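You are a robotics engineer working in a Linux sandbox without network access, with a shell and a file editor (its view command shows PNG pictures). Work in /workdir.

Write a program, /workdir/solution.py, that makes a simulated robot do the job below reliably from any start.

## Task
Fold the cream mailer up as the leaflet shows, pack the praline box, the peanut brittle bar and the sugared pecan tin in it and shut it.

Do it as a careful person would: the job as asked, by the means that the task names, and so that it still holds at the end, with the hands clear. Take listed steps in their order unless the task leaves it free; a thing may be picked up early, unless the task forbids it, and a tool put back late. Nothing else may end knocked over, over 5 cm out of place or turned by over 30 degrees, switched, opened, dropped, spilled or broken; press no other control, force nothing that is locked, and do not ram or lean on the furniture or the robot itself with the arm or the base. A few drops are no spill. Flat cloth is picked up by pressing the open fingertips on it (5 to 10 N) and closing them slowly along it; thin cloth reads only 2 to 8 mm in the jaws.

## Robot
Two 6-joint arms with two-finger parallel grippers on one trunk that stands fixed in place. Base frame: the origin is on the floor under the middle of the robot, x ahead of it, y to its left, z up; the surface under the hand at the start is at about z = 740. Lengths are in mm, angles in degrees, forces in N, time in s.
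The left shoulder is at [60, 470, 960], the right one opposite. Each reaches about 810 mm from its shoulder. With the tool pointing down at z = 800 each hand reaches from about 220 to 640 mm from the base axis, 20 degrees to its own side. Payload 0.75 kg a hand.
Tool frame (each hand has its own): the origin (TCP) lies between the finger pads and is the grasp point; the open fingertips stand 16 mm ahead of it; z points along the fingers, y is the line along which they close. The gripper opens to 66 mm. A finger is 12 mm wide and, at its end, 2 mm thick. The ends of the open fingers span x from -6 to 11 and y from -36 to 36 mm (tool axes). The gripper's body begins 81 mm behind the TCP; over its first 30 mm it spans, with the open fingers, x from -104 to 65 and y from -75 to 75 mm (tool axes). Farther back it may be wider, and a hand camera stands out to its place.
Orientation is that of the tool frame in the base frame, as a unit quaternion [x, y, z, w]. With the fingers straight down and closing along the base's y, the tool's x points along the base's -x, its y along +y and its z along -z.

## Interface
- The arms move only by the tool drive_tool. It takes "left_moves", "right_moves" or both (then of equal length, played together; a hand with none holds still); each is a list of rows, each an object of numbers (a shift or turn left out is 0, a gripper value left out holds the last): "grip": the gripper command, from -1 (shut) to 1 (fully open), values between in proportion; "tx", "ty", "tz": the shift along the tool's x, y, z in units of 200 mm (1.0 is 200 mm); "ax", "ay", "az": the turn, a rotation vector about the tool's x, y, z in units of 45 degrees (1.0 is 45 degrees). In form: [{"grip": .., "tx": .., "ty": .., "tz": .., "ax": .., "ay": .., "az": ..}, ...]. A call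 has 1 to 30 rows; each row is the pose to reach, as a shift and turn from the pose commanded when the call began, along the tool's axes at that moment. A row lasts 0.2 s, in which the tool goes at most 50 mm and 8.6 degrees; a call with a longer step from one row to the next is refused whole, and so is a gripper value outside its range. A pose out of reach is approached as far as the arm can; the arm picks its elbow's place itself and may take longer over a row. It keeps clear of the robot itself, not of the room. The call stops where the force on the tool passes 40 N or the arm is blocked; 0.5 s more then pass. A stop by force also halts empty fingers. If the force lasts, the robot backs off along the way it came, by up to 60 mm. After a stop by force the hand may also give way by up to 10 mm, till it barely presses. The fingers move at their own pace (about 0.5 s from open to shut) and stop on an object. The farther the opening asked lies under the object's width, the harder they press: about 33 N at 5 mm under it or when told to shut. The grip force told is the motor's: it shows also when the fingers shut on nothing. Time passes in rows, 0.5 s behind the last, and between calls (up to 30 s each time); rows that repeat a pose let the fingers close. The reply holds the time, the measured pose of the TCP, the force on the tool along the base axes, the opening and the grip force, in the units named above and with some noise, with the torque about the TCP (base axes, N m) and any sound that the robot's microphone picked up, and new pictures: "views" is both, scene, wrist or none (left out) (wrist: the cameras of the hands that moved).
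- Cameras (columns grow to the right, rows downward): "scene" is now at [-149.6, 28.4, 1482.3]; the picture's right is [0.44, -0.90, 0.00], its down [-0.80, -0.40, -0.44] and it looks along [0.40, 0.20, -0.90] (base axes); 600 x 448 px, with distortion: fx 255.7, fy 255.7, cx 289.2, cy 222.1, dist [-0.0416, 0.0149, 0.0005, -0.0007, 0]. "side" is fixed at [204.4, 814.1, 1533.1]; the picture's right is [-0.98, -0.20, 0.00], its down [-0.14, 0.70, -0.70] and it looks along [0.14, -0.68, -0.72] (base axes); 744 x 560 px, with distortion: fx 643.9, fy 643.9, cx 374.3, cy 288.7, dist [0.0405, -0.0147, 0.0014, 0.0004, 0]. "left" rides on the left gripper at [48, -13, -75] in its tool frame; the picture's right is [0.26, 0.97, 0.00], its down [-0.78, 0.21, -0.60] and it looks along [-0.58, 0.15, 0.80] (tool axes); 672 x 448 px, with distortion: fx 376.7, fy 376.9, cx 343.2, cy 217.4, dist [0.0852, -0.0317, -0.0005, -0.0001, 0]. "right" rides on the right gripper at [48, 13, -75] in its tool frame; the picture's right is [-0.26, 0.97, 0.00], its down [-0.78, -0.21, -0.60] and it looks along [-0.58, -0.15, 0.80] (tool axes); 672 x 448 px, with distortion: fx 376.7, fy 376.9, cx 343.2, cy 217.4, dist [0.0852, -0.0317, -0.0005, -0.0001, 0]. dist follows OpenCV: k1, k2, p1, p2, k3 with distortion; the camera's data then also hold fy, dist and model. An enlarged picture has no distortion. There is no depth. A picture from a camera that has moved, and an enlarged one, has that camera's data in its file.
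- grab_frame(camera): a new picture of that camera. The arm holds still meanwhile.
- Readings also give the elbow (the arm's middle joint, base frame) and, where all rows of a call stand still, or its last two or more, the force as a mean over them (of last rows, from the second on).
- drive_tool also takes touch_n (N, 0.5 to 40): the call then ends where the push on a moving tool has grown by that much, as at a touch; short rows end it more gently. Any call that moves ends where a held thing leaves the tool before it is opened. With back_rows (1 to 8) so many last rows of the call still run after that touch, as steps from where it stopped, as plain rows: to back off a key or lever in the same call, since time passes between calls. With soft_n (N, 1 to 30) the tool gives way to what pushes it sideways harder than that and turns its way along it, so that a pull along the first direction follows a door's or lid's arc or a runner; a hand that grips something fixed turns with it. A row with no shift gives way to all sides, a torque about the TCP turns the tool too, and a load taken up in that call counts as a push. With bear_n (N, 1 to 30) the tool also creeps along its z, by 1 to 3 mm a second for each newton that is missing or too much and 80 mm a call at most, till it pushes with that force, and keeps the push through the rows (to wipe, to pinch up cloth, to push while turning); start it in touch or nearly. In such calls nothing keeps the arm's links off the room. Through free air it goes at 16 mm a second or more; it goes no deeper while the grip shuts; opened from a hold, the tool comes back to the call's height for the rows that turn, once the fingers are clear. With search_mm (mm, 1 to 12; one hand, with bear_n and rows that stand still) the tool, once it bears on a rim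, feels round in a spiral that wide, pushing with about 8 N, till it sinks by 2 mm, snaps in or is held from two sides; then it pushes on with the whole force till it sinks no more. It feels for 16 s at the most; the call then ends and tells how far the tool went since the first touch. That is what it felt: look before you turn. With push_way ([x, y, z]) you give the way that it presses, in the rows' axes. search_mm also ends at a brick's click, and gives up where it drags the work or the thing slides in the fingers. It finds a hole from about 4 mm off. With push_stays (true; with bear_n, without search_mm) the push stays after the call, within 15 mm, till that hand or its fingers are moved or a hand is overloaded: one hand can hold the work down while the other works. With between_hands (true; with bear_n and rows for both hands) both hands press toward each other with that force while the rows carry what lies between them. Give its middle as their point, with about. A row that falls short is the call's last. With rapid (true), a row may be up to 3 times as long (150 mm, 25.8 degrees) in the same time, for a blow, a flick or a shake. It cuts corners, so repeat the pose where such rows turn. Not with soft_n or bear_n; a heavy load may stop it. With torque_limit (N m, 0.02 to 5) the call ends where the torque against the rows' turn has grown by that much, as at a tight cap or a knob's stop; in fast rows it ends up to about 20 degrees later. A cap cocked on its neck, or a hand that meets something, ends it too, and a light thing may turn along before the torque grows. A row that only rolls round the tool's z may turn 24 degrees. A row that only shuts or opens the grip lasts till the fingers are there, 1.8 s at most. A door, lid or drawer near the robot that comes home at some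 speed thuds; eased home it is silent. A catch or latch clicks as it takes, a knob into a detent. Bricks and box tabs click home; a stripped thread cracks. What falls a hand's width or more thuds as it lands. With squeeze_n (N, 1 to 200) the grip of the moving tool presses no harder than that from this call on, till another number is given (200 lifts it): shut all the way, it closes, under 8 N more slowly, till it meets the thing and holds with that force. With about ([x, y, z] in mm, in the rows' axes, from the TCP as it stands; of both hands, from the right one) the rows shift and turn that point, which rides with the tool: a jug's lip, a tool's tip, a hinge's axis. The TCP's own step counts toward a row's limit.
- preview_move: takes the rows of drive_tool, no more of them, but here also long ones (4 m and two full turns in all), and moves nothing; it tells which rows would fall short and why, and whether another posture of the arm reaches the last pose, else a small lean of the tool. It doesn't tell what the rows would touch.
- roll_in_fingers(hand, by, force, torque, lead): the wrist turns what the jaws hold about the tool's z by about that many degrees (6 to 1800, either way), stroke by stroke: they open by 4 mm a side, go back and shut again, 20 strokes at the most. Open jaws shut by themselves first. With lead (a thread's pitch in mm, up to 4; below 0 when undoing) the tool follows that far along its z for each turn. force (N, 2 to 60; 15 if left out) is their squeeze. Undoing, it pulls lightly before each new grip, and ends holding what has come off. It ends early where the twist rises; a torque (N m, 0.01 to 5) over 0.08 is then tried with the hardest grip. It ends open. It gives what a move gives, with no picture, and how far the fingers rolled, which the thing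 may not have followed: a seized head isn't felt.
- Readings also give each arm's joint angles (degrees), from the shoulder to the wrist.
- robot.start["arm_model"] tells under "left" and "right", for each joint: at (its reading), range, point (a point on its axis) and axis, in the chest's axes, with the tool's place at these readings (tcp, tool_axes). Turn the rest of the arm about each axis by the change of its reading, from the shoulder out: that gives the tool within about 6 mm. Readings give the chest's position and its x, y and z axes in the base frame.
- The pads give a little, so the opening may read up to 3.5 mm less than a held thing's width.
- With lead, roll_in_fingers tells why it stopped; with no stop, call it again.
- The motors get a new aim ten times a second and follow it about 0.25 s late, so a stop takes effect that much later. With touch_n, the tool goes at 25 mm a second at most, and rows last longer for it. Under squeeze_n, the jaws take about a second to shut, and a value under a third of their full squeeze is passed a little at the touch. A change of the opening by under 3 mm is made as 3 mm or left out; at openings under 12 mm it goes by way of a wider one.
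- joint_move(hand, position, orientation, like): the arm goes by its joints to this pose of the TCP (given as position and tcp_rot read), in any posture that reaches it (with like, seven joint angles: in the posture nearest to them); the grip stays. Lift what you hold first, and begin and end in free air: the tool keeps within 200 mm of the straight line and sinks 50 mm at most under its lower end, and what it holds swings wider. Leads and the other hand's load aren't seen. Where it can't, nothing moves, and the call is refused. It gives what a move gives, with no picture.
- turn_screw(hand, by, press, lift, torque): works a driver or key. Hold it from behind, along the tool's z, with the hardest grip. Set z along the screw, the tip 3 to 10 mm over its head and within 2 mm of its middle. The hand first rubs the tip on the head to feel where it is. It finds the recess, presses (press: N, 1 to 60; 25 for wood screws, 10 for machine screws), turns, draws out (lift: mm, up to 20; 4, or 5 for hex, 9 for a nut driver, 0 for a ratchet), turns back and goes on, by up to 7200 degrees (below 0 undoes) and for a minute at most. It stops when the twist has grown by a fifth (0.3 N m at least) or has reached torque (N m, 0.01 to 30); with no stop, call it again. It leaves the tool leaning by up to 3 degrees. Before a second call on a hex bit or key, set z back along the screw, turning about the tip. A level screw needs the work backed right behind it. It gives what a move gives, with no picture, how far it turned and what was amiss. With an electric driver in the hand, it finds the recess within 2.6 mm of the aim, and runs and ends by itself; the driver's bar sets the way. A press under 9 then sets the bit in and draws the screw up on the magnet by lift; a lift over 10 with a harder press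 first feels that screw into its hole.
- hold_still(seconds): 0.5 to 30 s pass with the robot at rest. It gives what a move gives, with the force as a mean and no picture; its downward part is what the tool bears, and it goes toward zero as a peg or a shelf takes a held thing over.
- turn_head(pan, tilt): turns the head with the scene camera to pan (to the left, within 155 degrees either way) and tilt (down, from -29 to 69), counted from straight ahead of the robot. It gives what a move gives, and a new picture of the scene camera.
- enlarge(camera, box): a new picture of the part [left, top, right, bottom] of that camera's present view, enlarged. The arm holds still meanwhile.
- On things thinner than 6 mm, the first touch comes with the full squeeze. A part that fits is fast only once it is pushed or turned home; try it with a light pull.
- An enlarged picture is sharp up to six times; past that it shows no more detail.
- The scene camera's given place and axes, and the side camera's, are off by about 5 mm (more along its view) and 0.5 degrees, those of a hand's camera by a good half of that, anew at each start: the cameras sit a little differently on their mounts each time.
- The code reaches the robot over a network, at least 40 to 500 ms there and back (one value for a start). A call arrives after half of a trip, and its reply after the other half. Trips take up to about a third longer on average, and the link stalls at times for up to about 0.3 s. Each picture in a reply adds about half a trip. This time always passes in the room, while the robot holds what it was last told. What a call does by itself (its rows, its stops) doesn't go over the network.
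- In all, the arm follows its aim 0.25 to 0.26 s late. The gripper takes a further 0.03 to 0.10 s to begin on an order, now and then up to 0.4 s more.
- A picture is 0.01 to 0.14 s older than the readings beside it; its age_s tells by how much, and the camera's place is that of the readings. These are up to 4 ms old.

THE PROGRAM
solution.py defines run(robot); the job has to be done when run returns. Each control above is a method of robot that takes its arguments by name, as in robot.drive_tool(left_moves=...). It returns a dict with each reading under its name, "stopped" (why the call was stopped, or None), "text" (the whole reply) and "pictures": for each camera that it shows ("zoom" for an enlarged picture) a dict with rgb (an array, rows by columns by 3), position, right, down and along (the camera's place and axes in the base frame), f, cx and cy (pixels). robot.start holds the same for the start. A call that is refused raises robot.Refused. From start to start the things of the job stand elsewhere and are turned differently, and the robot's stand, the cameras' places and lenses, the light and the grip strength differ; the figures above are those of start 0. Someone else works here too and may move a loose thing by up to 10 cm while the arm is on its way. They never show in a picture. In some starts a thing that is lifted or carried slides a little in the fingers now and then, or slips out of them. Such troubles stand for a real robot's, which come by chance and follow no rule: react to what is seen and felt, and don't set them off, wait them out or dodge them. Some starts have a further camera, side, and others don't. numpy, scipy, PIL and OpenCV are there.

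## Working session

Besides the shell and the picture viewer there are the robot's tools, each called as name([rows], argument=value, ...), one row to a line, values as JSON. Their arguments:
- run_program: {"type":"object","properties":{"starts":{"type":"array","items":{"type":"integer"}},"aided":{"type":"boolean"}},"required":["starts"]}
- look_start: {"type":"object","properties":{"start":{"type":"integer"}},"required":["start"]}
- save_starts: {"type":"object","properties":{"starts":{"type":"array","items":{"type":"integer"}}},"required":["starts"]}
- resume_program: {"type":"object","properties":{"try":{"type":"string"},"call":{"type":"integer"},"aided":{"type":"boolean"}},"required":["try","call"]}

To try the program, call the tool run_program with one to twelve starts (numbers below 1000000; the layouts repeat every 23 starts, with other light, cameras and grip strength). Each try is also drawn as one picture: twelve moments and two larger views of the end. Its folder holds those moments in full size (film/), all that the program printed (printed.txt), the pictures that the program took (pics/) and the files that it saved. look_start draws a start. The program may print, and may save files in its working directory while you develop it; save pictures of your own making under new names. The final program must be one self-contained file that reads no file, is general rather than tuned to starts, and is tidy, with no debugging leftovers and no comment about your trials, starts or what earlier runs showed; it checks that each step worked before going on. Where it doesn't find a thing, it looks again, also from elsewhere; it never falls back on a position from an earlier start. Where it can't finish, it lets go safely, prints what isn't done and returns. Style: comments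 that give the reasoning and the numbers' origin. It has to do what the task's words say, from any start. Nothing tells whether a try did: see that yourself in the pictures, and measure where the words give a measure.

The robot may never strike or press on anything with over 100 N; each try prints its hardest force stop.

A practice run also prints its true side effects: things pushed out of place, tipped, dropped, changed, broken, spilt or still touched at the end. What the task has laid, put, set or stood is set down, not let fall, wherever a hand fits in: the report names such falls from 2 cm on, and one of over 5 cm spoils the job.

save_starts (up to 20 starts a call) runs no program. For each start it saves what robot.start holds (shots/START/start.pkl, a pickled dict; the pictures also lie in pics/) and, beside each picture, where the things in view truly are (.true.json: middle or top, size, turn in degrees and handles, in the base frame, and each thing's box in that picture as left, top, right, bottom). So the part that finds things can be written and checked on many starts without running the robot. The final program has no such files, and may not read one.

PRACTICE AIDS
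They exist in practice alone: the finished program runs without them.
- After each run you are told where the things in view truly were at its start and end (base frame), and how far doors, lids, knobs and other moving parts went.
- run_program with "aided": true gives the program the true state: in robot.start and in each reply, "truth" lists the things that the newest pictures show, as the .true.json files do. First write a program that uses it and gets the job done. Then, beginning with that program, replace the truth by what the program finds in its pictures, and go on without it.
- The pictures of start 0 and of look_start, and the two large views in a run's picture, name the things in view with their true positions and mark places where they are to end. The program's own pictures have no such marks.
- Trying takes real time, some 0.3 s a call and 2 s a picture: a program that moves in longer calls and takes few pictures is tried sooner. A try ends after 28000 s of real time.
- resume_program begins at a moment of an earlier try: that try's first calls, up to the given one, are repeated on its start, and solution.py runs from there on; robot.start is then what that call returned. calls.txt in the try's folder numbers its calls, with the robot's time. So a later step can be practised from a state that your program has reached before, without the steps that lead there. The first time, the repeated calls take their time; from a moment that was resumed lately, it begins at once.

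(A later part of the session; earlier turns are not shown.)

run_program(starts=[100,101,102,103,104,105,106,107,108,109,110,111], aided=false)

```text
start 100: the program ran to its end; ended at 1213 s after 742 calls; force stops 0; side effects: none; picture: runs/073_start100/film.png
truly, at the start (base frame, mm): cream mailer middle [345.0, -20.0, 741.0], turned -82.0 degrees; praline box middle [389.0, 372.0, 748.0], turned 133.0 degrees; cream mailer inside top [349.0, -19.0, 743.0], turned -82.0 degrees; peanut brittle bar middle [514.0, -241.0, 748.0], turned -21.0 degrees; sugared pecan tin middle [386.0, -298.0, 748.0], turned -5.0 degrees; cream mailer left outer wall middle [327.0, 104.0, 741.0], turned to -0.0 degrees (shut 90.0, open 0.0); cream mailer left wall top middle [322.0, 138.0, 741.0], turned to -0.0 degrees (shut 90.0, open 0.0); cream mailer left inner wall middle [317.0, 172.0, 741.0], turned to -0.0 degrees (shut 90.0, open 0.0); cream mailer left back ear middle [402.0, 99.0, 741.0], turned to 0.0 degrees (shut 90.0, open 0.0); cream mailer left front ear middle [256.0, 77.0, 741.0], turned to -0.0 degrees (shut 90.0, open 0.0); cream mailer left lid wing middle [476.0, 105.0, 741.0], turned to 0.0 degrees (shut 90.0, open 0.0); cream mailer back wall middle [420.0, -9.0, 741.0], turned to -0.0 degrees (shut 90.0, open 0.0); cream mailer front wall middle [270.0, -31.0, 741.0], turned to 0.0 degrees (shut 90.0, open 0.0); cream mailer right front ear middle [288.0, -138.0, 741.0], turned to -0.0 degrees (shut 90.0, open 0.0); cream mailer right outer wall middle [363.0, -144.0, 741.0], turned to -0.0 degrees (shut 90.0, open 0.0); cream mailer right wall top middle [368.0, -178.0, 741.0], turned to -0.0 degrees (shut 90.0, open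 0.0)
truly, at the end (base frame, mm): cream mailer middle [369.0, 3.0, 741.0], turned -89.0 degrees; praline box middle [380.0, 2.0, 751.0], turned 91.0 degrees; cream mailer inside top [373.0, 3.0, 743.0], turned -89.0 degrees; peanut brittle bar middle [374.0, 5.0, 767.0], turned 91.0 degrees; sugared pecan tin middle [376.0, 3.0, 783.0], turned 58.0 degrees; cream mailer left wall top middle [368.0, 93.0, 805.0], turned to 80.7 degrees (shut 90.0, open 0.0); cream mailer right wall top middle [371.0, -87.0, 805.0], turned to 80.6 degrees (shut 90.0, open 0.0); cream mailer left front ear middle [343.0, 93.0, 772.0], turned to 89.3 degrees (shut 90.0, open 0.0); cream mailer left outer wall middle [368.0, 96.0, 773.0], turned to 89.6 degrees (shut 90.0, open 0.0); cream mailer right front ear middle [345.0, -88.0, 772.0], turned to 89.3 degrees (shut 90.0, open 0.0)
truly, parts that move: cream mailer left outer wall turns from 90 (shut) to 0 (open) degrees: -0 at the start, -0 to 90.5 on the way, 89.6 at the end; cream mailer left wall top turns from 90 (shut) to 0 (open) degrees: -0 at the start, -0 to 90.8 on the way, 80.7 at the end; cream mailer left inner wall turns from 90 (shut) to 0 (open) degrees: -0 at the start, -0 to 106.8 on the way, 98.6 at the end; cream mailer left back ear turns from 90 (shut) to 0 (open) degrees: 0 at the start, -8.5 to 135.1 on the way, 89.4 at the end; cream mailer left front ear turns from 90 (shut) to 0 (open) degrees: -0 at the start, -13.9 to 140.9 on the way, 89.3 at the end; cream mailer left lid wing turns from 90 (shut) to 0 (open) degrees: 0 at the start, 0 to 172 on the way, 101.8 at the end; cream mailer back wall turns from 90 (shut) to 0 (open) degrees: -0 at the start, -0 to 140.3 on the way, 91 at the end; cream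 mailer front wall turns from 90 (shut) to 0 (open) degrees: 0 at the start, 0 to 141.6 on the way, 89.3 at the end
Trying to pack the peanut brittle bar: the arm was stopped in row 11 (right hand): the held thing left the tool; the commanded pose is now the measured one
The mailer is folded, packed and shut.

start 101: the program ran to its end; ended at 1061 s after 680 calls; force stops 0; side effects: none; picture: runs/073_start101/film.png
truly, at the start (base frame, mm): cream mailer middle [379.0, -192.0, 741.0], turned -64.0 degrees; praline box middle [528.0, 174.0, 748.0], turned -74.0 degrees; cream mailer inside top [383.0, -190.0, 743.0], turned -64.0 degrees; peanut brittle bar middle [637.0, -479.0, 748.0], turned 50.0 degrees; sugared pecan tin middle [351.0, -407.0, 748.0], turned 122.0 degrees; cream mailer left inner wall middle [293.0, -18.0, 741.0], turned to -0.0 degrees (shut 90.0, open 0.0); cream mailer left wall top middle [308.0, -48.0, 741.0], turned to -0.0 degrees (shut 90.0, open 0.0); cream mailer left outer wall middle [324.0, -80.0, 741.0], turned to -0.0 degrees (shut 90.0, open 0.0); cream mailer left front ear middle [265.0, -127.0, 741.0], turned to -0.0 degrees (shut 90.0, open 0.0); cream mailer left back ear middle [397.0, -61.0, 741.0], turned to 0.0 degrees (shut 90.0, open 0.0); cream mailer right front ear middle [361.0, -322.0, 741.0], turned to -0.0 degrees (shut 90.0, open 0.0); cream mailer right inner wall middle [465.0, -366.0, 741.0], turned to -0.0 degrees (shut 90.0, open 0.0); cream mailer left lid wing middle [466.0, -32.0, 741.0], turned to 0.0 degrees (shut 90.0, open 0.0); cream mailer right wall top middle [450.0, -335.0, 741.0], turned to -0.0 degrees (shut 90.0, open 0.0); cream mailer front wall middle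 [311.0, -225.0, 741.0], turned to 0.0 degrees (shut 90.0, open 0.0); cream mailer right outer wall middle [434.0, -304.0, 741.0], turned to -0.0 degrees (shut 90.0, open 0.0)
truly, at the end (base frame, mm): cream mailer middle [383.0, -2.0, 741.0], turned -89.0 degrees; praline box middle [395.0, -6.0, 751.0], turned -89.0 degrees; cream mailer inside top [387.0, -2.0, 743.0], turned -89.0 degrees; peanut brittle bar middle [389.0, 3.0, 767.0], turned 91.0 degrees; sugared pecan tin middle [390.0, 2.0, 783.0], turned -118.0 degrees; cream mailer right wall top middle [384.0, -93.0, 805.0], turned to 80.5 degrees (shut 90.0, open 0.0); cream mailer left wall top middle [382.0, 88.0, 805.0], turned to 80.6 degrees (shut 90.0, open 0.0); cream mailer right outer wall middle [384.0, -96.0, 773.0], turned to 89.6 degrees (shut 90.0, open 0.0); cream mailer right inner wall middle [384.0, -89.0, 775.0], turned to 98.7 degrees (shut 90.0, open 0.0)
truly, parts that move: cream mailer left inner wall turns from 90 (shut) to 0 (open) degrees: -0 at the start, -0 to 111.1 on the way, 98.7 at the end; cream mailer left wall top turns from 90 (shut) to 0 (open) degrees: -0 at the start, -0 to 98 on the way, 80.6 at the end; cream mailer left outer wall turns from 90 (shut) to 0 (open) degrees: -0 at the start, -0 to 90.4 on the way, 89.6 at the end; cream mailer left front ear turns from 90 (shut) to 0 (open) degrees: -0 at the start, -10.3 to 141.3 on the way, 89.3 at the end; cream mailer left back ear turns from 90 (shut) to 0 (open) degrees: 0 at the start, -11.7 to 137.1 on the way, 89.4 at the end; cream mailer right front ear turns from 90 (shut) to 0 (open) degrees: -0 at the start, -10.3 to 141.9 on the way, 89.3 at the end; cream mailer right inner wall turns from 90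 (shut) to 0 (open) degrees: -0 at the start, -0 to 109 on the way, 98.7 at the end; cream mailer left lid wing turns from 90 (shut) to 0 (open) degrees: 0 at the start, -0.7 to 172 on the way, 101.8 at the end
The mailer is folded, packed and shut.

start 102: the program ran to its end; ended at 1240 s after 682 calls; force stops 0; side effects: none; picture: runs/073_start102/film.png
truly, at the start (base frame, mm): cream mailer middle [348.0, 99.0, 741.0], turned -91.0 degrees; praline box middle [539.0, 322.0, 748.0], turned 32.0 degrees; cream mailer inside top [352.0, 99.0, 743.0], turned -91.0 degrees; peanut brittle bar middle [482.0, -112.0, 748.0], turned -41.0 degrees; sugared pecan tin middle [449.0, -289.0, 748.0], turned -160.0 degrees; cream mailer right inner wall middle [345.0, -95.0, 741.0], turned to -0.0 degrees (shut 90.0, open 0.0); cream mailer right wall top middle [345.0, -61.0, 741.0], turned to -0.0 degrees (shut 90.0, open 0.0); cream mailer right outer wall middle [346.0, -26.0, 741.0], turned to -0.0 degrees (shut 90.0, open 0.0); cream mailer right back ear middle [420.0, -12.0, 741.0], turned to 0.0 degrees (shut 90.0, open 0.0); cream mailer right lid wing middle [495.0, -9.0, 741.0], turned to 0.0 degrees (shut 90.0, open 0.0); cream mailer right front ear middle [273.0, -9.0, 741.0], turned to -0.0 degrees (shut 90.0, open 0.0); cream mailer front wall middle [273.0, 100.0, 741.0], turned to 0.0 degrees (shut 90.0, open 0.0); cream mailer back wall middle [424.0, 97.0, 741.0], turned to -0.0 degrees (shut 90.0, open 0.0); cream mailer left front ear middle [277.0, 209.0, 741.0], turned to -0.0 degrees (shut 90.0, open 0.0); cream mailer lid middle [498.0, 96.0, 741.0], turned to -0.0 degrees (shut 90.0, open 0.0); cream mailer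 left outer wall middle [351.0, 224.0, 741.0], turned to -0.0 degrees (shut 90.0, open 0.0)
truly, at the end (base frame, mm): cream mailer middle [373.0, 0.0, 741.0], turned -90.0 degrees; praline box middle [386.0, -1.0, 751.0], turned -90.0 degrees; cream mailer inside top [377.0, 0.0, 743.0], turned -90.0 degrees; peanut brittle bar middle [378.0, 0.0, 767.0], turned 91.0 degrees; sugared pecan tin middle [379.0, 1.0, 783.0], turned -95.0 degrees; cream mailer left wall top middle [373.0, 90.0, 805.0], turned to 81.2 degrees (shut 90.0, open 0.0); cream mailer right wall top middle [374.0, -91.0, 805.0], turned to 81.0 degrees (shut 90.0, open 0.0); cream mailer right front ear middle [348.0, -91.0, 772.0], turned to 89.3 degrees (shut 90.0, open 0.0); cream mailer left front ear middle [347.0, 89.0, 772.0], turned to 89.3 degrees (shut 90.0, open 0.0); cream mailer right outer wall middle [374.0, -94.0, 773.0], turned to 89.6 degrees (shut 90.0, open 0.0); cream mailer left outer wall middle [373.0, 93.0, 773.0], turned to 89.6 degrees (shut 90.0, open 0.0)
truly, parts that move: cream mailer right inner wall turns from 90 (shut) to 0 (open) degrees: -0 at the start, -0 to 109.3 on the way, 98.3 at the end; cream mailer right wall top turns from 90 (shut) to 0 (open) degrees: -0 at the start, -0 to 90.1 on the way, 81 at the end; cream mailer right outer wall turns from 90 (shut) to 0 (open) degrees: -0 at the start, -0 to 90.4 on the way, 89.6 at the end; cream mailer right back ear turns from 90 (shut) to 0 (open) degrees: 0 at the start, -1.2 to 137.3 on the way, 89.4 at the end; cream mailer right lid wing turns from 90 (shut) to 0 (open) degrees: 0 at the start, -0.8 to 172 on the way, 102.4 at the end; cream mailer right front ear turns from 90 (shut) to 0 (open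) degrees: -0 at the start, -14.5 to 147 on the way, 89.3 at the end; cream mailer front wall turns from 90 (shut) to 0 (open) degrees: 0 at the start, 0 to 141.9 on the way, 89.3 at the end; cream mailer back wall turns from 90 (shut) to 0 (open) degrees: -0 at the start, -0 to 140.5 on the way, 91 at the end
The mailer is folded, packed and shut.

start 103: the program ran to its end; ended at 1113 s after 655 calls; force stops 0; side effects: none; picture: runs/073_start103/film.png
truly, at the start (base frame, mm): cream mailer middle [367.0, -64.0, 741.0], turned -98.0 degrees; praline box middle [527.0, 266.0, 748.0], turned -148.0 degrees; cream mailer inside top [371.0, -64.0, 743.0], turned -98.0 degrees; peanut brittle bar middle [430.0, -359.0, 748.0], turned 113.0 degrees; sugared pecan tin middle [616.0, -286.0, 748.0], turned -58.0 degrees; cream mailer left outer wall middle [383.0, 60.0, 741.0], turned to -0.0 degrees (shut 90.0, open 0.0); cream mailer left front ear middle [308.0, 54.0, 741.0], turned to -0.0 degrees (shut 90.0, open 0.0); cream mailer left wall top middle [388.0, 95.0, 741.0], turned to -0.0 degrees (shut 90.0, open 0.0); cream mailer left inner wall middle [392.0, 128.0, 741.0], turned to -0.0 degrees (shut 90.0, open 0.0); cream mailer left back ear middle [454.0, 35.0, 741.0], turned to 0.0 degrees (shut 90.0, open 0.0); cream mailer front wall middle [292.0, -54.0, 741.0], turned to -0.0 degrees (shut 90.0, open 0.0); cream mailer right inner wall middle [341.0, -256.0, 741.0], turned to -0.0 degrees (shut 90.0, open 0.0); cream mailer back wall middle [442.0, -74.0, 741.0], turned to -0.0 degrees (shut 90.0, open 0.0); cream mailer right wall top middle [346.0, -222.0, 741.0], turned to -0.0 degrees (shut 90.0, open 0.0);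 cream mailer right outer wall middle [350.0, -188.0, 741.0], turned to -0.0 degrees (shut 90.0, open 0.0); cream mailer left lid wing middle [528.0, 20.0, 741.0], turned to 0.0 degrees (shut 90.0, open 0.0)
truly, at the end (base frame, mm): cream mailer middle [377.0, -12.0, 741.0], turned -92.0 degrees; praline box middle [388.0, -13.0, 751.0], turned 88.0 degrees; cream mailer inside top [381.0, -12.0, 743.0], turned -92.0 degrees; peanut brittle bar middle [385.0, -12.0, 767.0], turned -92.0 degrees; sugared pecan tin middle [384.0, -10.0, 783.0], turned 12.0 degrees; cream mailer right wall top middle [374.0, -102.0, 805.0], turned to 80.8 degrees (shut 90.0, open 0.0); cream mailer right front ear middle [349.0, -102.0, 772.0], turned to 89.3 degrees (shut 90.0, open 0.0); cream mailer right outer wall middle [374.0, -106.0, 773.0], turned to 89.6 degrees (shut 90.0, open 0.0); cream mailer left wall top middle [380.0, 78.0, 805.0], turned to 80.7 degrees (shut 90.0, open 0.0); cream mailer right inner wall middle [374.0, -99.0, 775.0], turned to 98.5 degrees (shut 90.0, open 0.0); cream mailer left front ear middle [354.0, 79.0, 772.0], turned to 89.3 degrees (shut 90.0, open 0.0)
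truly, parts that move: cream mailer left outer wall turns from 90 (shut) to 0 (open) degrees: -0 at the start, -0 to 90.4 on the way, 89.6 at the end; cream mailer left front ear turns from 90 (shut) to 0 (open) degrees: -0 at the start, -17.7 to 144.1 on the way, 89.3 at the end; cream mailer left wall top turns from 90 (shut) to 0 (open) degrees: -0 at the start, -0 to 91.1 on the way, 80.7 at the end; cream mailer left inner wall turns from 90 (shut) to 0 (open) degrees: -0 at the start, -0 to 111 on the way, 98.5 at the end; cream mailer left back ear turns from 90 (shut) to 0 (open) degrees: 0 at the start, -8.5 to 131.6 on the way, 89.4 at the end; cream mailer front wall turns from 90 (shut) to 0 (open) degrees: -0 at the start, -0 to 142.8 on the way, 89.3 at the end; cream mailer right inner wall turns from 90 (shut) to 0 (open) degrees: -0 at the start, -0 to 110.7 on the way, 98.5 at the end; cream mailer back wall turns from 90 (shut) to 0 (open) degrees: -0 at the start, -0 to 140.4 on the way, 91 at the end
The mailer is folded, packed and shut.

start 104: the program ran to its end; ended at 1164 s after 660 calls; force stops 0; side effects: none; picture: runs/073_start104/film.png
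truly, at the start (base frame, mm): cream mailer middle [362.0, -49.0, 741.0], turned -104.0 degrees; praline box middle [536.0, 154.0, 748.0], turned -32.0 degrees; cream mailer inside top [365.0, -50.0, 743.0], turned -104.0 degrees; peanut brittle bar middle [440.0, -444.0, 748.0], turned -101.0 degrees; sugared pecan tin middle [513.0, -302.0, 748.0], turned 0.0 degrees; cream mailer left front ear middle [316.0, 74.0, 741.0], turned to -0.0 degrees (shut 90.0, open 0.0); cream mailer left outer wall middle [391.0, 72.0, 741.0], turned to -0.0 degrees (shut 90.0, open 0.0); cream mailer left wall top middle [399.0, 106.0, 741.0], turned to -0.0 degrees (shut 90.0, open 0.0); cream mailer front wall middle [289.0, -31.0, 741.0], turned to 0.0 degrees (shut 90.0, open 0.0); cream mailer left back ear middle [459.0, 39.0, 741.0], turned to 0.0 degrees (shut 90.0, open 0.0); cream mailer left inner wall middle [407.0, 139.0, 741.0], turned to -0.0 degrees (shut 90.0, open 0.0); cream mailer back wall middle [435.0, -67.0, 741.0], turned to -0.0 degrees (shut 90.0, open 0.0); cream mailer left lid wing middle [531.0, 17.0, 741.0], turned to 0.0 degrees (shut 90.0, open 0.0); cream mailer right front ear middle [264.0, -137.0, 741.0], turned to -0.0 degrees (shut 90.0, open 0.0); cream mailer lid middle [507.0, -84.0, 741.0], turned to -0.0 degrees (shut 90.0, open 0.0); cream mailer right outer wall middle [332.0, -171.0, 741.0], turned to -0.0 degrees (shut 90.0, open 0.0)
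truly, at the end (base frame, mm): cream mailer middle [378.0, 10.0, 741.0], turned -89.0 degrees; praline box middle [391.0, 8.0, 751.0], turned -89.0 degrees; cream mailer inside top [382.0, 10.0, 743.0], turned -89.0 degrees; peanut brittle bar middle [385.0, 13.0, 767.0], turned -89.0 degrees; sugared pecan tin middle [386.0, 13.0, 783.0], turned 72.0 degrees; cream mailer left wall top middle [377.0, 100.0, 805.0], turned to 81.4 degrees (shut 90.0, open 0.0); cream mailer left front ear middle [351.0, 100.0, 772.0], turned to 89.3 degrees (shut 90.0, open 0.0); cream mailer left outer wall middle [377.0, 103.0, 773.0], turned to 89.6 degrees (shut 90.0, open 0.0); cream mailer right wall top middle [379.0, -80.0, 805.0], turned to 80.8 degrees (shut 90.0, open 0.0); cream mailer left inner wall middle [377.0, 96.0, 775.0], turned to 97.9 degrees (shut 90.0, open 0.0)
truly, parts that move: cream mailer left front ear turns from 90 (shut) to 0 (open) degrees: -0 at the start, -10.3 to 143.8 on the way, 89.3 at the end; cream mailer left outer wall turns from 90 (shut) to 0 (open) degrees: -0 at the start, -0 to 90.3 on the way, 89.6 at the end; cream mailer left wall top turns from 90 (shut) to 0 (open) degrees: -0 at the start, -0 to 91.7 on the way, 81.4 at the end; cream mailer front wall turns from 90 (shut) to 0 (open) degrees: 0 at the start, 0 to 139.8 on the way, 89.3 at the end; cream mailer left back ear turns from 90 (shut) to 0 (open) degrees: 0 at the start, -8.1 to 139.3 on the way, 89.4 at the end; cream mailer left inner wall turns from 90 (shut) to 0 (open) degrees: -0 at the start, -0 to 102.7 on the way, 97.9 at the end; cream mailer back wall turns from 90 (shut) to 0 (open) degrees: -0 at the start, -0 to 140.2 on the way, 91 at the end; cream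 mailer left lid wing turns from 90 (shut) to 0 (open) degrees: 0 at the start, -1 to 172 on the way, 102.2 at the end
The mailer is folded, packed and shut.

start 105: the program ran to its end; ended at 668 s after 451 calls; force stops 0; side effects: none; picture: runs/073_start105/film.png
truly, at the start (base frame, mm): cream mailer middle [370.0, 71.0, 741.0], turned -88.0 degrees; praline box middle [413.0, 461.0, 748.0], turned 78.0 degrees; cream mailer inside top [374.0, 71.0, 743.0], turned -88.0 degrees; peanut brittle bar middle [644.0, -88.0, 748.0], turned -5.0 degrees; sugared pecan tin middle [520.0, -260.0, 748.0], turned -15.0 degrees; cream mailer right inner wall middle [378.0, -122.0, 741.0], turned to -0.0 degrees (shut 90.0, open 0.0); cream mailer left outer wall middle [365.0, 196.0, 741.0], turned to -0.0 degrees (shut 90.0, open 0.0); cream mailer left wall top middle [363.0, 231.0, 741.0], turned to -0.0 degrees (shut 90.0, open 0.0); cream mailer right wall top middle [377.0, -89.0, 741.0], turned to -0.0 degrees (shut 90.0, open 0.0); cream mailer left inner wall middle [362.0, 265.0, 741.0], turned to -0.0 degrees (shut 90.0, open 0.0); cream mailer right outer wall middle [375.0, -54.0, 741.0], turned to -0.0 degrees (shut 90.0, open 0.0); cream mailer right front ear middle [301.0, -41.0, 741.0], turned to -0.0 degrees (shut 90.0, open 0.0); cream mailer left back ear middle [439.0, 183.0, 741.0], turned to 0.0 degrees (shut 90.0, open 0.0); cream mailer left front ear middle [292.0, 177.0, 741.0], turned to -0.0 degrees (shut 90.0, open 0.0); cream mailer right back ear middle [448.0, -35.0, 741.0], turned to 0.0 degrees (shut 90.0, open 0.0); cream mailer back wall middle [446.0, 74.0, 741.0], turned to -0.0 degrees (shut 90.0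, open 0.0)
truly, at the end (base frame, mm): cream mailer middle [367.0, 13.0, 741.0], turned -89.0 degrees; praline box middle [379.0, 15.0, 751.0], turned -89.0 degrees; cream mailer inside top [371.0, 13.0, 743.0], turned -89.0 degrees; peanut brittle bar middle [713.0, -94.0, 748.0], turned -4.0 degrees; sugared pecan tin middle [520.0, -260.0, 748.0], turned -15.0 degrees; cream mailer left wall top middle [365.0, 104.0, 805.0], turned to 80.5 degrees (shut 90.0, open 0.0); cream mailer left lid wing middle [455.0, 120.0, 835.0], turned to 0.0 degrees (shut 90.0, open 0.0); cream mailer left front ear middle [340.0, 103.0, 772.0], turned to 89.3 degrees (shut 90.0, open 0.0); cream mailer left outer wall middle [365.0, 107.0, 773.0], turned to 89.6 degrees (shut 90.0, open 0.0); cream mailer left inner wall middle [365.0, 100.0, 775.0], turned to 98.8 degrees (shut 90.0, open 0.0); cream mailer left back ear middle [405.0, 104.0, 777.0], turned to 89.2 degrees (shut 90.0, open 0.0)
truly, parts that move: cream mailer right inner wall turns from 90 (shut) to 0 (open) degrees: -0 at the start, -0 to 110.7 on the way, 97.8 at the end; cream mailer left outer wall turns from 90 (shut) to 0 (open) degrees: -0 at the start, -0 to 90.3 on the way, 89.6 at the end; cream mailer left wall top turns from 90 (shut) to 0 (open) degrees: -0 at the start, -0 to 84.7 on the way, 80.5 at the end; cream mailer right wall top turns from 90 (shut) to 0 (open) degrees: -0 at the start, -0 to 90.4 on the way, 81.5 at the end; cream mailer left inner wall turns from 90 (shut) to 0 (open) degrees: -0 at the start, -0 to 107.9 on the way, 98.8 at the end; cream mailer right outer wall turns from 90 (shut) to 0 (open) degrees: -0 at the start, -0 to 90.4 on the way, 89.6 at the end; cream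 mailer right front ear turns from 90 (shut) to 0 (open) degrees: -0 at the start, -7.2 to 140.4 on the way, 89.3 at the end; cream mailer left back ear turns from 90 (shut) to 0 (open) degrees: 0 at the start, -9.3 to 135.2 on the way, 89.2 at the end
Trying to lay the blank straight: the peanut brittle bar lies out of reach
Trying to pack the peanut brittle bar: the peanut brittle bar lies out of reach
Trying to pack the peanut brittle bar: the peanut brittle bar lies out of reach
Trying to pack the peanut brittle bar: the peanut brittle bar lies out of reach
Trying to pack the peanut brittle bar: the peanut brittle bar lies out of reach
Trying to pack the peanut brittle bar: the peanut brittle bar lies out of reach
Not done: could not pack the peanut brittle bar, nor what comes after it. Packed: praline box.

start 106: the program ran to its end; ended at 993 s after 679 calls; force stops 0; side effects: none; picture: runs/073_start106/film.png
truly, at the start (base frame, mm): cream mailer middle [335.0, -12.0, 741.0], turned -97.0 degrees; praline box middle [636.0, 209.0, 748.0], turned 131.0 degrees; cream mailer inside top [339.0, -12.0, 743.0], turned -97.0 degrees; peanut brittle bar middle [440.0, -290.0, 748.0], turned -29.0 degrees; sugared pecan tin middle [400.0, -395.0, 748.0], turned 89.0 degrees; cream mailer left outer wall middle [352.0, 112.0, 741.0], turned to -0.0 degrees (shut 90.0, open 0.0); cream mailer left wall top middle [356.0, 147.0, 741.0], turned to -0.0 degrees (shut 90.0, open 0.0); cream mailer left front ear middle [276.0, 106.0, 741.0], turned to -0.0 degrees (shut 90.0, open 0.0); cream mailer left inner wall middle [361.0, 180.0, 741.0], turned to -0.0 degrees (shut 90.0, open 0.0); cream mailer left back ear middle [423.0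, 87.0, 741.0], turned to 0.0 degrees (shut 90.0, open 0.0); cream mailer right inner wall middle [310.0, -204.0, 741.0], turned to -0.0 degrees (shut 90.0, open 0.0); cream mailer right wall top middle [315.0, -170.0, 741.0], turned to -0.0 degrees (shut 90.0, open 0.0); cream mailer right outer wall middle [319.0, -136.0, 741.0], turned to -0.0 degrees (shut 90.0, open 0.0); cream mailer right back ear middle [395.0, -129.0, 741.0], turned to 0.0 degrees (shut 90.0, open 0.0); cream mailer front wall middle [261.0, -2.0, 741.0], turned to 0.0 degrees (shut 90.0, open 0.0); cream mailer back wall middle [411.0, -21.0, 741.0], turned to -0.0 degrees (shut 90.0, open 0.0)
truly, at the end (base frame, mm): cream mailer middle [367.0, 3.0, 741.0], turned -89.0 degrees; praline box middle [376.0, 5.0, 751.0], turned 90.0 degrees; cream mailer inside top [371.0, 3.0, 743.0], turned -89.0 degrees; peanut brittle bar middle [371.0, 5.0, 767.0], turned 91.0 degrees; sugared pecan tin middle [373.0, 5.0, 783.0], turned 167.0 degrees; cream mailer right wall top middle [367.0, -87.0, 805.0], turned to 80.6 degrees (shut 90.0, open 0.0); cream mailer left wall top middle [366.0, 94.0, 805.0], turned to 81.6 degrees (shut 90.0, open 0.0); cream mailer right front ear middle [342.0, -87.0, 772.0], turned to 89.4 degrees (shut 90.0, open 0.0); cream mailer left front ear middle [340.0, 93.0, 772.0], turned to 89.3 degrees (shut 90.0, open 0.0); cream mailer right outer wall middle [368.0, -90.0, 773.0], turned to 89.6 degrees (shut 90.0, open 0.0); cream mailer left outer wall middle [366.0, 97.0, 773.0], turned to 89.6 degrees (shut 90.0, open 0.0)
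truly, parts that move: cream mailer left outer wall turns from 90 (shut) to 0 (open) degrees: -0 at the start, -0 to 90.4 on the way, 89.6 at the end; cream mailer left wall top turns from 90 (shut) to 0 (open) degrees: -0 at the start, -0 to 91.1 on the way, 81.6 at the end; cream mailer left front ear turns from 90 (shut) to 0 (open) degrees: -0 at the start, -10.9 to 144.5 on the way, 89.3 at the end; cream mailer left inner wall turns from 90 (shut) to 0 (open) degrees: -0 at the start, -0 to 109.7 on the way, 97.6 at the end; cream mailer left back ear turns from 90 (shut) to 0 (open) degrees: 0 at the start, -9.8 to 136.4 on the way, 89.4 at the end; cream mailer right inner wall turns from 90 (shut) to 0 (open) degrees: -0 at the start, -0 to 111 on the way, 98.6 at the end; cream mailer right wall top turns from 90 (shut) to 0 (open) degrees: -0 at the start, -0 to 89.8 on the way, 80.6 at the end; cream mailer right outer wall turns from 90 (shut) to 0 (open) degrees: -0 at the start, -0 to 90.4 on the way, 89.6 at the end
The mailer is folded, packed and shut.

start 107: the program ran to its end; ended at 1090 s after 742 calls; force stops 0; side effects: none; picture: runs/073_start107/film.png
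truly, at the start (base frame, mm): cream mailer middle [421.0, -21.0, 742.0], turned 31.0 degrees; praline box middle [407.0, 278.0, 748.0], turned 45.0 degrees; cream mailer inside top [418.0, -18.0, 743.0], turned 31.0 degrees; peanut brittle bar middle [431.0, -277.0, 748.0], turned 109.0 degrees; sugared pecan tin middle [423.0, -421.0, 748.0], turned -123.0 degrees; cream mailer lid middle [343.0, 106.0, 742.0], turned to 0.0 degrees (shut 90.0, open 0.0); cream mailer back wall middle [381.0, 43.0, 741.0], turned to 0.0 degrees (shut 90.0, open 0.0); cream mailer tuck flap middle [306.0, 166.0, 742.0], turned to -0.0 degrees (shut 90.0, open 0.0); cream mailer left lid wing middle [254.0, 51.0, 742.0], turned to 0.0 degrees (shut 90.0, open 0.0); cream mailer right lid wing middle [433.0, 160.0, 742.0], turned to 0.0 degrees (shut 90.0, open 0.0); cream mailer left back ear middle [289.0, -15.0, 741.0], turned to 0.0 degrees (shut 90.0, open 0.0); cream mailer left front ear middle [366.0, -141.0, 742.0], turned to -0.0 degrees (shut 90.0, open 0.0); cream mailer right back ear middle [475.0, 98.0, 741.0], turned to -0.0 degrees (shut 90.0, open 0.0); cream mailer front wall middle [460.0, -86.0, 742.0], turned to -0.0 degrees (shut 90.0, open 0.0); cream mailer left outer wall middle [314.0, -86.0, 742.0], turned to 0.0 degrees (shut 90.0, open 0.0); cream mailer right outer wall middle [527.0, 44.0, 742.0], turned to -0.0 degrees (shut 90.0, open 0.0)
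truly, at the end (base frame, mm): cream mailer middle [366.0, 0.0, 741.0], turned -88.0 degrees; praline box middle [378.0, -1.0, 751.0], turned 92.0 degrees; cream mailer inside top [370.0, 0.0, 743.0], turned -88.0 degrees; peanut brittle bar middle [371.0, 2.0, 767.0], turned -88.0 degrees; cream mailer left wall top middle [364.0, 90.0, 805.0], turned to 80.5 degrees (shut 90.0, open 0.0); cream mailer right wall top middle [369.0, -90.0, 805.0], turned to 80.6 degrees (shut 90.0, open 0.0); cream mailer left front ear middle [338.0, 90.0, 772.0], turned to 89.3 degrees (shut 90.0, open 0.0); cream mailer left outer wall middle [363.0, 94.0, 773.0], turned to 89.6 degrees (shut 90.0, open 0.0); cream mailer left inner wall middle [364.0, 87.0, 775.0], turned to 98.8 degrees (shut 90.0, open 0.0); cream mailer right front ear middle [343.0, -91.0, 772.0], turned to 89.3 degrees (shut 90.0, open 0.0)
truly, parts that move: cream mailer lid turns from 90 (shut) to 0 (open) degrees: 0 at the start, -1.6 to 91.5 on the way, 91.5 at the end; cream mailer back wall turns from 90 (shut) to 0 (open) degrees: 0 at the start, 0 to 140.7 on the way, 91 at the end; cream mailer tuck flap turns from 90 (shut) to 0 (open) degrees: -0 at the start, -0.3 to 115.2 on the way, 88.1 at the end; cream mailer left lid wing turns from 90 (shut) to 0 (open) degrees: 0 at the start, -1.1 to 172 on the way, 101.5 at the end; cream mailer right lid wing turns from 90 (shut) to 0 (open) degrees: 0 at the start, 0 to 172 on the way, 101.5 at the end; cream mailer left back ear turns from 90 (shut) to 0 (open) degrees: 0 at the start, -9.1 to 137.3 on the way, 89.4 at the end; cream mailer left front ear turns from 90 (shut) to 0 (open) degrees: -0 at the start, -9.1 to 138.1 on the way, 89.3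 at the end; cream mailer right back ear turns from 90 (shut) to 0 (open) degrees: -0 at the start, -1.2 to 136.3 on the way, 89.4 at the end
The mailer is folded, packed and shut.

start 108: the program ran to its end; ended at 1329 s after 733 calls; force stops 0; side effects: none; picture: runs/073_start108/film.png
truly, at the start (base frame, mm): cream mailer middle [350.0, 92.0, 741.0], turned -168.0 degrees; praline box middle [578.0, 393.0, 748.0], turned 176.0 degrees; cream mailer inside top [351.0, 88.0, 743.0], turned -168.0 degrees; peanut brittle bar middle [430.0, -236.0, 748.0], turned 171.0 degrees; sugared pecan tin middle [266.0, -235.0, 748.0], turned -44.0 degrees; cream mailer right lid wing middle [278.0, -75.0, 741.0], turned to 0.0 degrees (shut 90.0, open 0.0); cream mailer front wall middle [334.0, 166.0, 741.0], turned to -0.0 degrees (shut 90.0, open 0.0); cream mailer right back ear middle [259.0, -3.0, 741.0], turned to 0.0 degrees (shut 90.0, open 0.0); cream mailer right front ear middle [228.0, 142.0, 741.0], turned to -0.0 degrees (shut 90.0, open 0.0); cream mailer lid middle [381.0, -54.0, 741.0], turned to -0.0 degrees (shut 90.0, open 0.0); cream mailer back wall middle [365.0, 18.0, 741.0], turned to -0.0 degrees (shut 90.0, open 0.0); cream mailer tuck flap middle [395.0, -123.0, 741.0], turned to -0.0 degrees (shut 90.0, open 0.0); cream mailer left front ear middle [441.0, 187.0, 741.0], turned to -0.0 degrees (shut 90.0, open 0.0); cream mailer right outer wall middle [227.0, 66.0, 741.0], turned to -0.0 degrees (shut 90.0, open 0.0); cream mailer left outer wall middle [472.0, 118.0, 741.0], turned to -0.0 degrees (shut 90.0, open 0.0); cream mailer left wall top middle [506.0, 125.0, 741.0], turned to -0.0 degrees (shut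 90.0, open 0.0)
truly, at the end (base frame, mm): cream mailer middle [370.0, -3.0, 741.0], turned -90.0 degrees; praline box middle [380.0, -1.0, 751.0], turned 90.0 degrees; cream mailer inside top [374.0, -3.0, 743.0], turned -90.0 degrees; peanut brittle bar middle [375.0, -3.0, 767.0], turned -90.0 degrees; sugared pecan tin middle [376.0, -3.0, 783.0], turned -3.0 degrees; cream mailer right wall top middle [369.0, -93.0, 805.0], turned to 80.3 degrees (shut 90.0, open 0.0); cream mailer left wall top middle [370.0, 87.0, 805.0], turned to 80.9 degrees (shut 90.0, open 0.0); cream mailer right front ear middle [344.0, -93.0, 772.0], turned to 89.3 degrees (shut 90.0, open 0.0); cream mailer right outer wall middle [369.0, -96.0, 773.0], turned to 89.6 degrees (shut 90.0, open 0.0)
truly, parts that move: cream mailer right lid wing turns from 90 (shut) to 0 (open) degrees: 0 at the start, -1 to 172 on the way, 102.3 at the end; cream mailer front wall turns from 90 (shut) to 0 (open) degrees: -0 at the start, -0 to 137.5 on the way, 89.3 at the end; cream mailer right back ear turns from 90 (shut) to 0 (open) degrees: 0 at the start, -1.1 to 136.8 on the way, 89.4 at the end; cream mailer right front ear turns from 90 (shut) to 0 (open) degrees: -0 at the start, -5.4 to 144.2 on the way, 89.3 at the end; cream mailer lid turns from 90 (shut) to 0 (open) degrees: -0 at the start, -1.5 to 91.5 on the way, 91.5 at the end; cream mailer back wall turns from 90 (shut) to 0 (open) degrees: -0 at the start, -0 to 139.9 on the way, 91 at the end; cream mailer tuck flap turns from 90 (shut) to 0 (open) degrees: -0 at the start, -0.3 to 115.2 on the way, 88.1 at the end; cream mailer left front ear turns from 90 (shut) to 0 (open) degrees: -0 at the start, -5.4 to 146.6 on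 the way, 89.3 at the end
The mailer is folded, packed and shut.

start 109: the program ran to its end; ended at 1049 s after 733 calls; force stops 0; side effects: none; picture: runs/073_start109/film.png
truly, at the start (base frame, mm): cream mailer middle [331.0, -211.0, 741.0], turned -110.0 degrees; praline box middle [546.0, 229.0, 748.0], turned -71.0 degrees; cream mailer inside top [335.0, -213.0, 743.0], turned -110.0 degrees; peanut brittle bar middle [353.0, -421.0, 748.0], turned 97.0 degrees; sugared pecan tin middle [518.0, -454.0, 748.0], turned 78.0 degrees; cream mailer left front ear middle [299.0, -84.0, 741.0], turned to -0.0 degrees (shut 90.0, open 0.0); cream mailer left wall top middle [386.0, -61.0, 741.0], turned to -0.0 degrees (shut 90.0, open 0.0); cream mailer left inner wall middle [398.0, -29.0, 741.0], turned to -0.0 degrees (shut 90.0, open 0.0); cream mailer left outer wall middle [374.0, -94.0, 741.0], turned to -0.0 degrees (shut 90.0, open 0.0); cream mailer front wall middle [261.0, -185.0, 741.0], turned to 0.0 degrees (shut 90.0, open 0.0); cream mailer left back ear middle [438.0, -134.0, 741.0], turned to 0.0 degrees (shut 90.0, open 0.0); cream mailer right inner wall middle [264.0, -393.0, 741.0], turned to -0.0 degrees (shut 90.0, open 0.0); cream mailer right wall top middle [276.0, -361.0, 741.0], turned to -0.0 degrees (shut 90.0, open 0.0); cream mailer right back ear middle [363.0, -339.0, 741.0], turned to 0.0 degrees (shut 90.0, open 0.0); cream mailer back wall middle [402.0, -237.0, 741.0], turned to -0.0 degrees (shut 90.0, open 0.0); cream mailer right lid wing middle [434.0, -360.0, 741.0], turned to 0.0 degrees (shut 90.0, open 0.0)
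truly, at the end (base frame, mm): cream mailer middle [372.0, 0.0, 741.0], turned -91.0 degrees; praline box middle [384.0, 0.0, 751.0], turned -91.0 degrees; cream mailer inside top [376.0, 0.0, 743.0], turned -91.0 degrees; peanut brittle bar middle [377.0, 1.0, 767.0], turned -91.0 degrees; sugared pecan tin middle [378.0, 3.0, 783.0], turned 166.0 degrees; cream mailer right wall top middle [371.0, -90.0, 805.0], turned to 81.5 degrees (shut 90.0, open 0.0); cream mailer left wall top middle [374.0, 90.0, 805.0], turned to 81.4 degrees (shut 90.0, open 0.0); cream mailer right front ear middle [345.0, -90.0, 772.0], turned to 89.3 degrees (shut 90.0, open 0.0); cream mailer right outer wall middle [371.0, -94.0, 773.0], turned to 89.6 degrees (shut 90.0, open 0.0); cream mailer left front ear middle [349.0, 90.0, 772.0], turned to 89.3 degrees (shut 90.0, open 0.0); cream mailer left outer wall middle [374.0, 93.0, 773.0], turned to 89.6 degrees (shut 90.0, open 0.0)
truly, parts that move: cream mailer left front ear turns from 90 (shut) to 0 (open) degrees: -0 at the start, -16.5 to 141.1 on the way, 89.3 at the end; cream mailer left wall top turns from 90 (shut) to 0 (open) degrees: -0 at the start, -0 to 92.7 on the way, 81.4 at the end; cream mailer left inner wall turns from 90 (shut) to 0 (open) degrees: -0 at the start, -0 to 109.8 on the way, 97.8 at the end; cream mailer left outer wall turns from 90 (shut) to 0 (open) degrees: -0 at the start, -0 to 90.5 on the way, 89.6 at the end; cream mailer front wall turns from 90 (shut) to 0 (open) degrees: 0 at the start, 0 to 142.3 on the way, 89.3 at the end; cream mailer left back ear turns from 90 (shut) to 0 (open) degrees: 0 at the start, -8.4 to 136.7 on the way, 89.4 at the end; cream mailer right inner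 wall turns from 90 (shut) to 0 (open) degrees: -0 at the start, -0 to 109.7 on the way, 97.8 at the end; cream mailer right wall top turns from 90 (shut) to 0 (open) degrees: -0 at the start, -0 to 92.8 on the way, 81.5 at the end
The mailer is folded, packed and shut.

start 110: the program ran to its end; ended at 1102 s after 770 calls; force stops 0; side effects: none; picture: runs/073_start110/film.png
truly, at the start (base frame, mm): cream mailer middle [455.0, -163.0, 741.0], turned 139.0 degrees; praline box middle [414.0, 184.0, 748.0], turned 24.0 degrees; cream mailer inside top [452.0, -166.0, 743.0], turned 139.0 degrees; peanut brittle bar middle [451.0, -441.0, 748.0], turned -73.0 degrees; sugared pecan tin middle [286.0, -382.0, 748.0], turned 117.0 degrees; cream mailer right inner wall middle [308.0, -37.0, 741.0], turned to -0.0 degrees (shut 90.0, open 0.0); cream mailer right wall top middle [334.0, -59.0, 741.0], turned to -0.0 degrees (shut 90.0, open 0.0); cream mailer right front ear middle [420.0, -36.0, 741.0], turned to -0.0 degrees (shut 90.0, open 0.0); cream mailer right outer wall middle [360.0, -81.0, 741.0], turned to -0.0 degrees (shut 90.0, open 0.0); cream mailer right back ear middle [324.0, -148.0, 741.0], turned to 0.0 degrees (shut 90.0, open 0.0); cream mailer front wall middle [504.0, -106.0, 741.0], turned to -0.0 degrees (shut 90.0, open 0.0); cream mailer right lid wing middle [279.0, -207.0, 741.0], turned to 0.0 degrees (shut 90.0, open 0.0); cream mailer left lid wing middle [438.0, -344.0, 741.0], turned to 0.0 degrees (shut 90.0, open 0.0); cream mailer back wall middle [406.0, -220.0, 741.0], turned to -0.0 degrees (shut 90.0, open 0.0); cream mailer tuck flap middle [312.0, -330.0, 741.0], turned to -0.0 degrees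 (shut 90.0, open 0.0); cream mailer lid middle [357.0, -276.0, 741.0], turned to -0.0 degrees (shut 90.0, open 0.0)
truly, at the end (base frame, mm): cream mailer middle [381.0, 9.0, 741.0], turned -90.0 degrees; praline box middle [392.0, 10.0, 751.0], turned -90.0 degrees; cream mailer inside top [385.0, 9.0, 743.0], turned -90.0 degrees; peanut brittle bar middle [386.0, 13.0, 767.0], turned 89.0 degrees; sugared pecan tin middle [387.0, 14.0, 783.0], turned -172.0 degrees; cream mailer left wall top middle [381.0, 99.0, 805.0], turned to 80.2 degrees (shut 90.0, open 0.0); cream mailer left front ear middle [355.0, 99.0, 772.0], turned to 89.3 degrees (shut 90.0, open 0.0); cream mailer right wall top middle [380.0, -82.0, 805.0], turned to 81.0 degrees (shut 90.0, open 0.0); cream mailer left outer wall middle [381.0, 102.0, 773.0], turned to 89.6 degrees (shut 90.0, open 0.0); cream mailer left inner wall middle [381.0, 95.0, 775.0], turned to 99.0 degrees (shut 90.0, open 0.0)
truly, parts that move: cream mailer right inner wall turns from 90 (shut) to 0 (open) degrees: -0 at the start, -0 to 109.2 on the way, 98.3 at the end; cream mailer right wall top turns from 90 (shut) to 0 (open) degrees: -0 at the start, -0 to 95 on the way, 81 at the end; cream mailer right front ear turns from 90 (shut) to 0 (open) degrees: -0 at the start, -3.9 to 138.5 on the way, 89.3 at the end; cream mailer right outer wall turns from 90 (shut) to 0 (open) degrees: -0 at the start, -0 to 90.4 on the way, 89.6 at the end; cream mailer right back ear turns from 90 (shut) to 0 (open) degrees: 0 at the start, -1.2 to 136.3 on the way, 89.4 at the end; cream mailer front wall turns from 90 (shut) to 0 (open) degrees: -0 at the start, -0 to 136.6 on the way, 89.3 at the end; cream mailer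 right lid wing turns from 90 (shut) to 0 (open) degrees: 0 at the start, 0 to 172 on the way, 101.6 at the end; cream mailer left lid wing turns from 90 (shut) to 0 (open) degrees: 0 at the start, -0.6 to 172 on the way, 101.7 at the end
The mailer is folded, packed and shut.

start 111: the program ran to its end; ended at 1205 s after 850 calls; force stops 0; side effects: none; picture: runs/073_start111/film.png
truly, at the start (base frame, mm): cream mailer middle [378.0, 30.0, 741.0], turned -102.0 degrees; praline box middle [515.0, 326.0, 748.0], turned -179.0 degrees; cream mailer inside top [382.0, 30.0, 743.0], turned -102.0 degrees; peanut brittle bar middle [486.0, -223.0, 748.0], turned 97.0 degrees; sugared pecan tin middle [458.0, -336.0, 748.0], turned -88.0 degrees; cream mailer right inner wall middle [339.0, -159.0, 741.0], turned to -0.0 degrees (shut 90.0, open 0.0); cream mailer right wall top middle [346.0, -126.0, 741.0], turned to -0.0 degrees (shut 90.0, open 0.0); cream mailer right outer wall middle [353.0, -92.0, 741.0], turned to -0.0 degrees (shut 90.0, open 0.0); cream mailer front wall middle [304.0, 46.0, 741.0], turned to 0.0 degrees (shut 90.0, open 0.0); cream mailer right front ear middle [284.0, -61.0, 741.0], turned to -0.0 degrees (shut 90.0, open 0.0); cream mailer left front ear middle [328.0, 152.0, 741.0], turned to -0.0 degrees (shut 90.0, open 0.0); cream mailer right back ear middle [428.0, -91.0, 741.0], turned to 0.0 degrees (shut 90.0, open 0.0); cream mailer left outer wall middle [403.0, 153.0, 741.0], turned to -0.0 degrees (shut 90.0, open 0.0); cream mailer left wall top middle [410.0, 187.0, 741.0], turned to -0.0 degrees (shut 90.0, open 0.0); cream mailer right lid wing middle [502.0, -102.0, 741.0], turned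 to 0.0 degrees (shut 90.0, open 0.0); cream mailer back wall middle [452.0, 15.0, 741.0], turned to -0.0 degrees (shut 90.0, open 0.0)
truly, at the end (base frame, mm): cream mailer middle [376.0, -3.0, 741.0], turned -92.0 degrees; praline box middle [387.0, -3.0, 751.0], turned 87.0 degrees; cream mailer inside top [380.0, -4.0, 743.0], turned -92.0 degrees; peanut brittle bar middle [381.0, -3.0, 767.0], turned 88.0 degrees; sugared pecan tin middle [382.0, -2.0, 783.0], turned -18.0 degrees; cream mailer right wall top middle [372.0, -94.0, 805.0], turned to 89.2 degrees (shut 90.0, open 0.0); cream mailer left wall top middle [379.0, 87.0, 805.0], turned to 80.6 degrees (shut 90.0, open 0.0); cream mailer right front ear middle [347.0, -92.0, 772.0], turned to 89.3 degrees (shut 90.0, open 0.0); cream mailer right outer wall middle [372.0, -97.0, 773.0], turned to 89.6 degrees (shut 90.0, open 0.0); cream mailer left front ear middle [354.0, 88.0, 772.0], turned to 89.3 degrees (shut 90.0, open 0.0); cream mailer right inner wall middle [372.0, -90.0, 774.0], turned to 90.2 degrees (shut 90.0, open 0.0)
truly, parts that move: cream mailer right inner wall turns from 90 (shut) to 0 (open) degrees: -0 at the start, -0 to 110.5 on the way, 90.2 at the end; cream mailer right wall top turns from 90 (shut) to 0 (open) degrees: -0 at the start, -0 to 94.9 on the way, 89.2 at the end; cream mailer right outer wall turns from 90 (shut) to 0 (open) degrees: -0 at the start, -0 to 90.5 on the way, 89.6 at the end; cream mailer front wall turns from 90 (shut) to 0 (open) degrees: 0 at the start, 0 to 140.1 on the way, 89.3 at the end; cream mailer right front ear turns from 90 (shut) to 0 (open) degrees: -0 at the start, -10.8 to 142.6 on the way, 89.3 at the end; cream mailer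 left front ear turns from 90 (shut) to 0 (open) degrees: -0 at the start, -10.8 to 138.3 on the way, 89.3 at the end; cream mailer right back ear turns from 90 (shut) to 0 (open) degrees: 0 at the start, -1.2 to 137.7 on the way, 89.3 at the end; cream mailer left outer wall turns from 90 (shut) to 0 (open) degrees: -0 at the start, -0 to 90.5 on the way, 89.6 at the end
The mailer is folded, packed and shut.
```

```bash
cd /workdir; cp -r src old/src_073; cp solution.py old/solution_073.py; ls runs/073_start105 runs/073_start105/film; ls runs/073_start105/pics | head -70 | tr '\n' ' '; head -70 runs/073_start105/calls.txt | cut -c1-110
```

```text
runs/073_start105:
calls.txt
film
film.png
pics
printed.txt
solution.py

runs/073_start105/film:
00_0s.png
01_22s.png
02_59s.png
03_83s.png
04_108s.png
05_146s.png
06_213s.png
07_269s.png
08_335s.png
09_417s.png
10_585s.png
11_668s.png
000_left.json 000_left.png 000_right.json 000_right.png 000_scene.json 000_scene.png 000_side.json 000_side.png 003_scene.json 003_scene.png 004_zoom.json 004_zoom.png 005_zoom.json 005_zoom.png 006_left.json 006_left.png 007_right.json 007_right.png 009_left.json 009_left.png 011_left.json 011_left.png 014_left.json 014_left.png 016_left.json 016_left.png 019_left.json 019_left.png 021_left.json 021_left.png 023_left.json 023_left.png 026_left.json 026_left.png 028_left.json 028_left.png 032_right.json 032_right.png 034_right.json 034_right.png 036_right.json 036_right.png 038_right.json 038_right.png 041_right.json 041_right.png 043_right.json 043_right.png 045_right.json 045_right.png 048_zoom.json 048_zoom.png 049_zoom.json 049_zoom.png 050_zoom.json 050_zoom.png 051_zoom.json 051_zoom.png 052_zoom.json 052_zoom.png 053_zoom.json 053_zoom.png 068_zoom.json 068_zoom.png 069_zoom.json 069_zoom.png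 071_zoom.json 071_zoom.png 072_zoom.json 072_zoom.png 1 1.7 s joint_move
2 3.5 s joint_move
3 4.7 s turn_head
4 4.8 s enlarge
5 5.2 s enlarge
6 5.5 s grab_frame
7 5.6 s grab_frame
8 7.2 s joint_move
9 7.2 s grab_frame
10 8.5 s joint_move
11 8.5 s grab_frame
12 10.0 s joint_move
13 10.0 s grab_frame
14 11.6 s joint_move
15 11.6 s grab_frame
16 16.2 s joint_move
17 16.3 s grab_frame
18 17.8 s joint_move
19 17.9 s grab_frame
20 19.6 s joint_move
21 19.6 s grab_frame
22 21.7 s joint_move
23 21.7 s grab_frame
24 23.8 s joint_move
25 23.9 s grab_frame
26 25.6 s joint_move
27 27.4 s joint_move
28 27.5 s grab_frame
29 28.8 s joint_move
30 28.8 s grab_frame
31 30.3 s joint_move
32 30.3 s grab_frame
33 31.9 s joint_move
34 31.9 s grab_frame
35 36.2 s joint_move
36 36.3 s grab_frame
37 38.0 s joint_move
38 38.1 s grab_frame
39 39.8 s joint_move
40 39.8 s grab_frame
41 41.8 s joint_move
42 41.8 s enlarge
43 42.2 s enlarge
44 42.9 s enlarge
45 43.2 s enlarge
46 43.6 s enlarge
47 44.4 s enlarge
48 47.6 s joint_move
49 47.6 s preview_move
50 49.4 s drive_tool
51 49.4 s preview_move
52 50.8 s drive_tool
53 50.9 s preview_move
54 51.6 s drive_tool
55 51.7 s preview_move
56 54.4 s drive_tool
57 54.5 s preview_move
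58 56.3 s drive_tool
59 58.5 s joint_move
60 58.5 s enlarge
61 59.5 s enlarge
62 59.8 s enlarge
63 60.1 s enlarge
64 62.6 s joint_move
65 64.5 s joint_move
66 64.6 s preview_move
67 66.3 s drive_tool
68 66.4 s preview_move
69 67.8 s drive_tool
70 67.8 s preview_move
```

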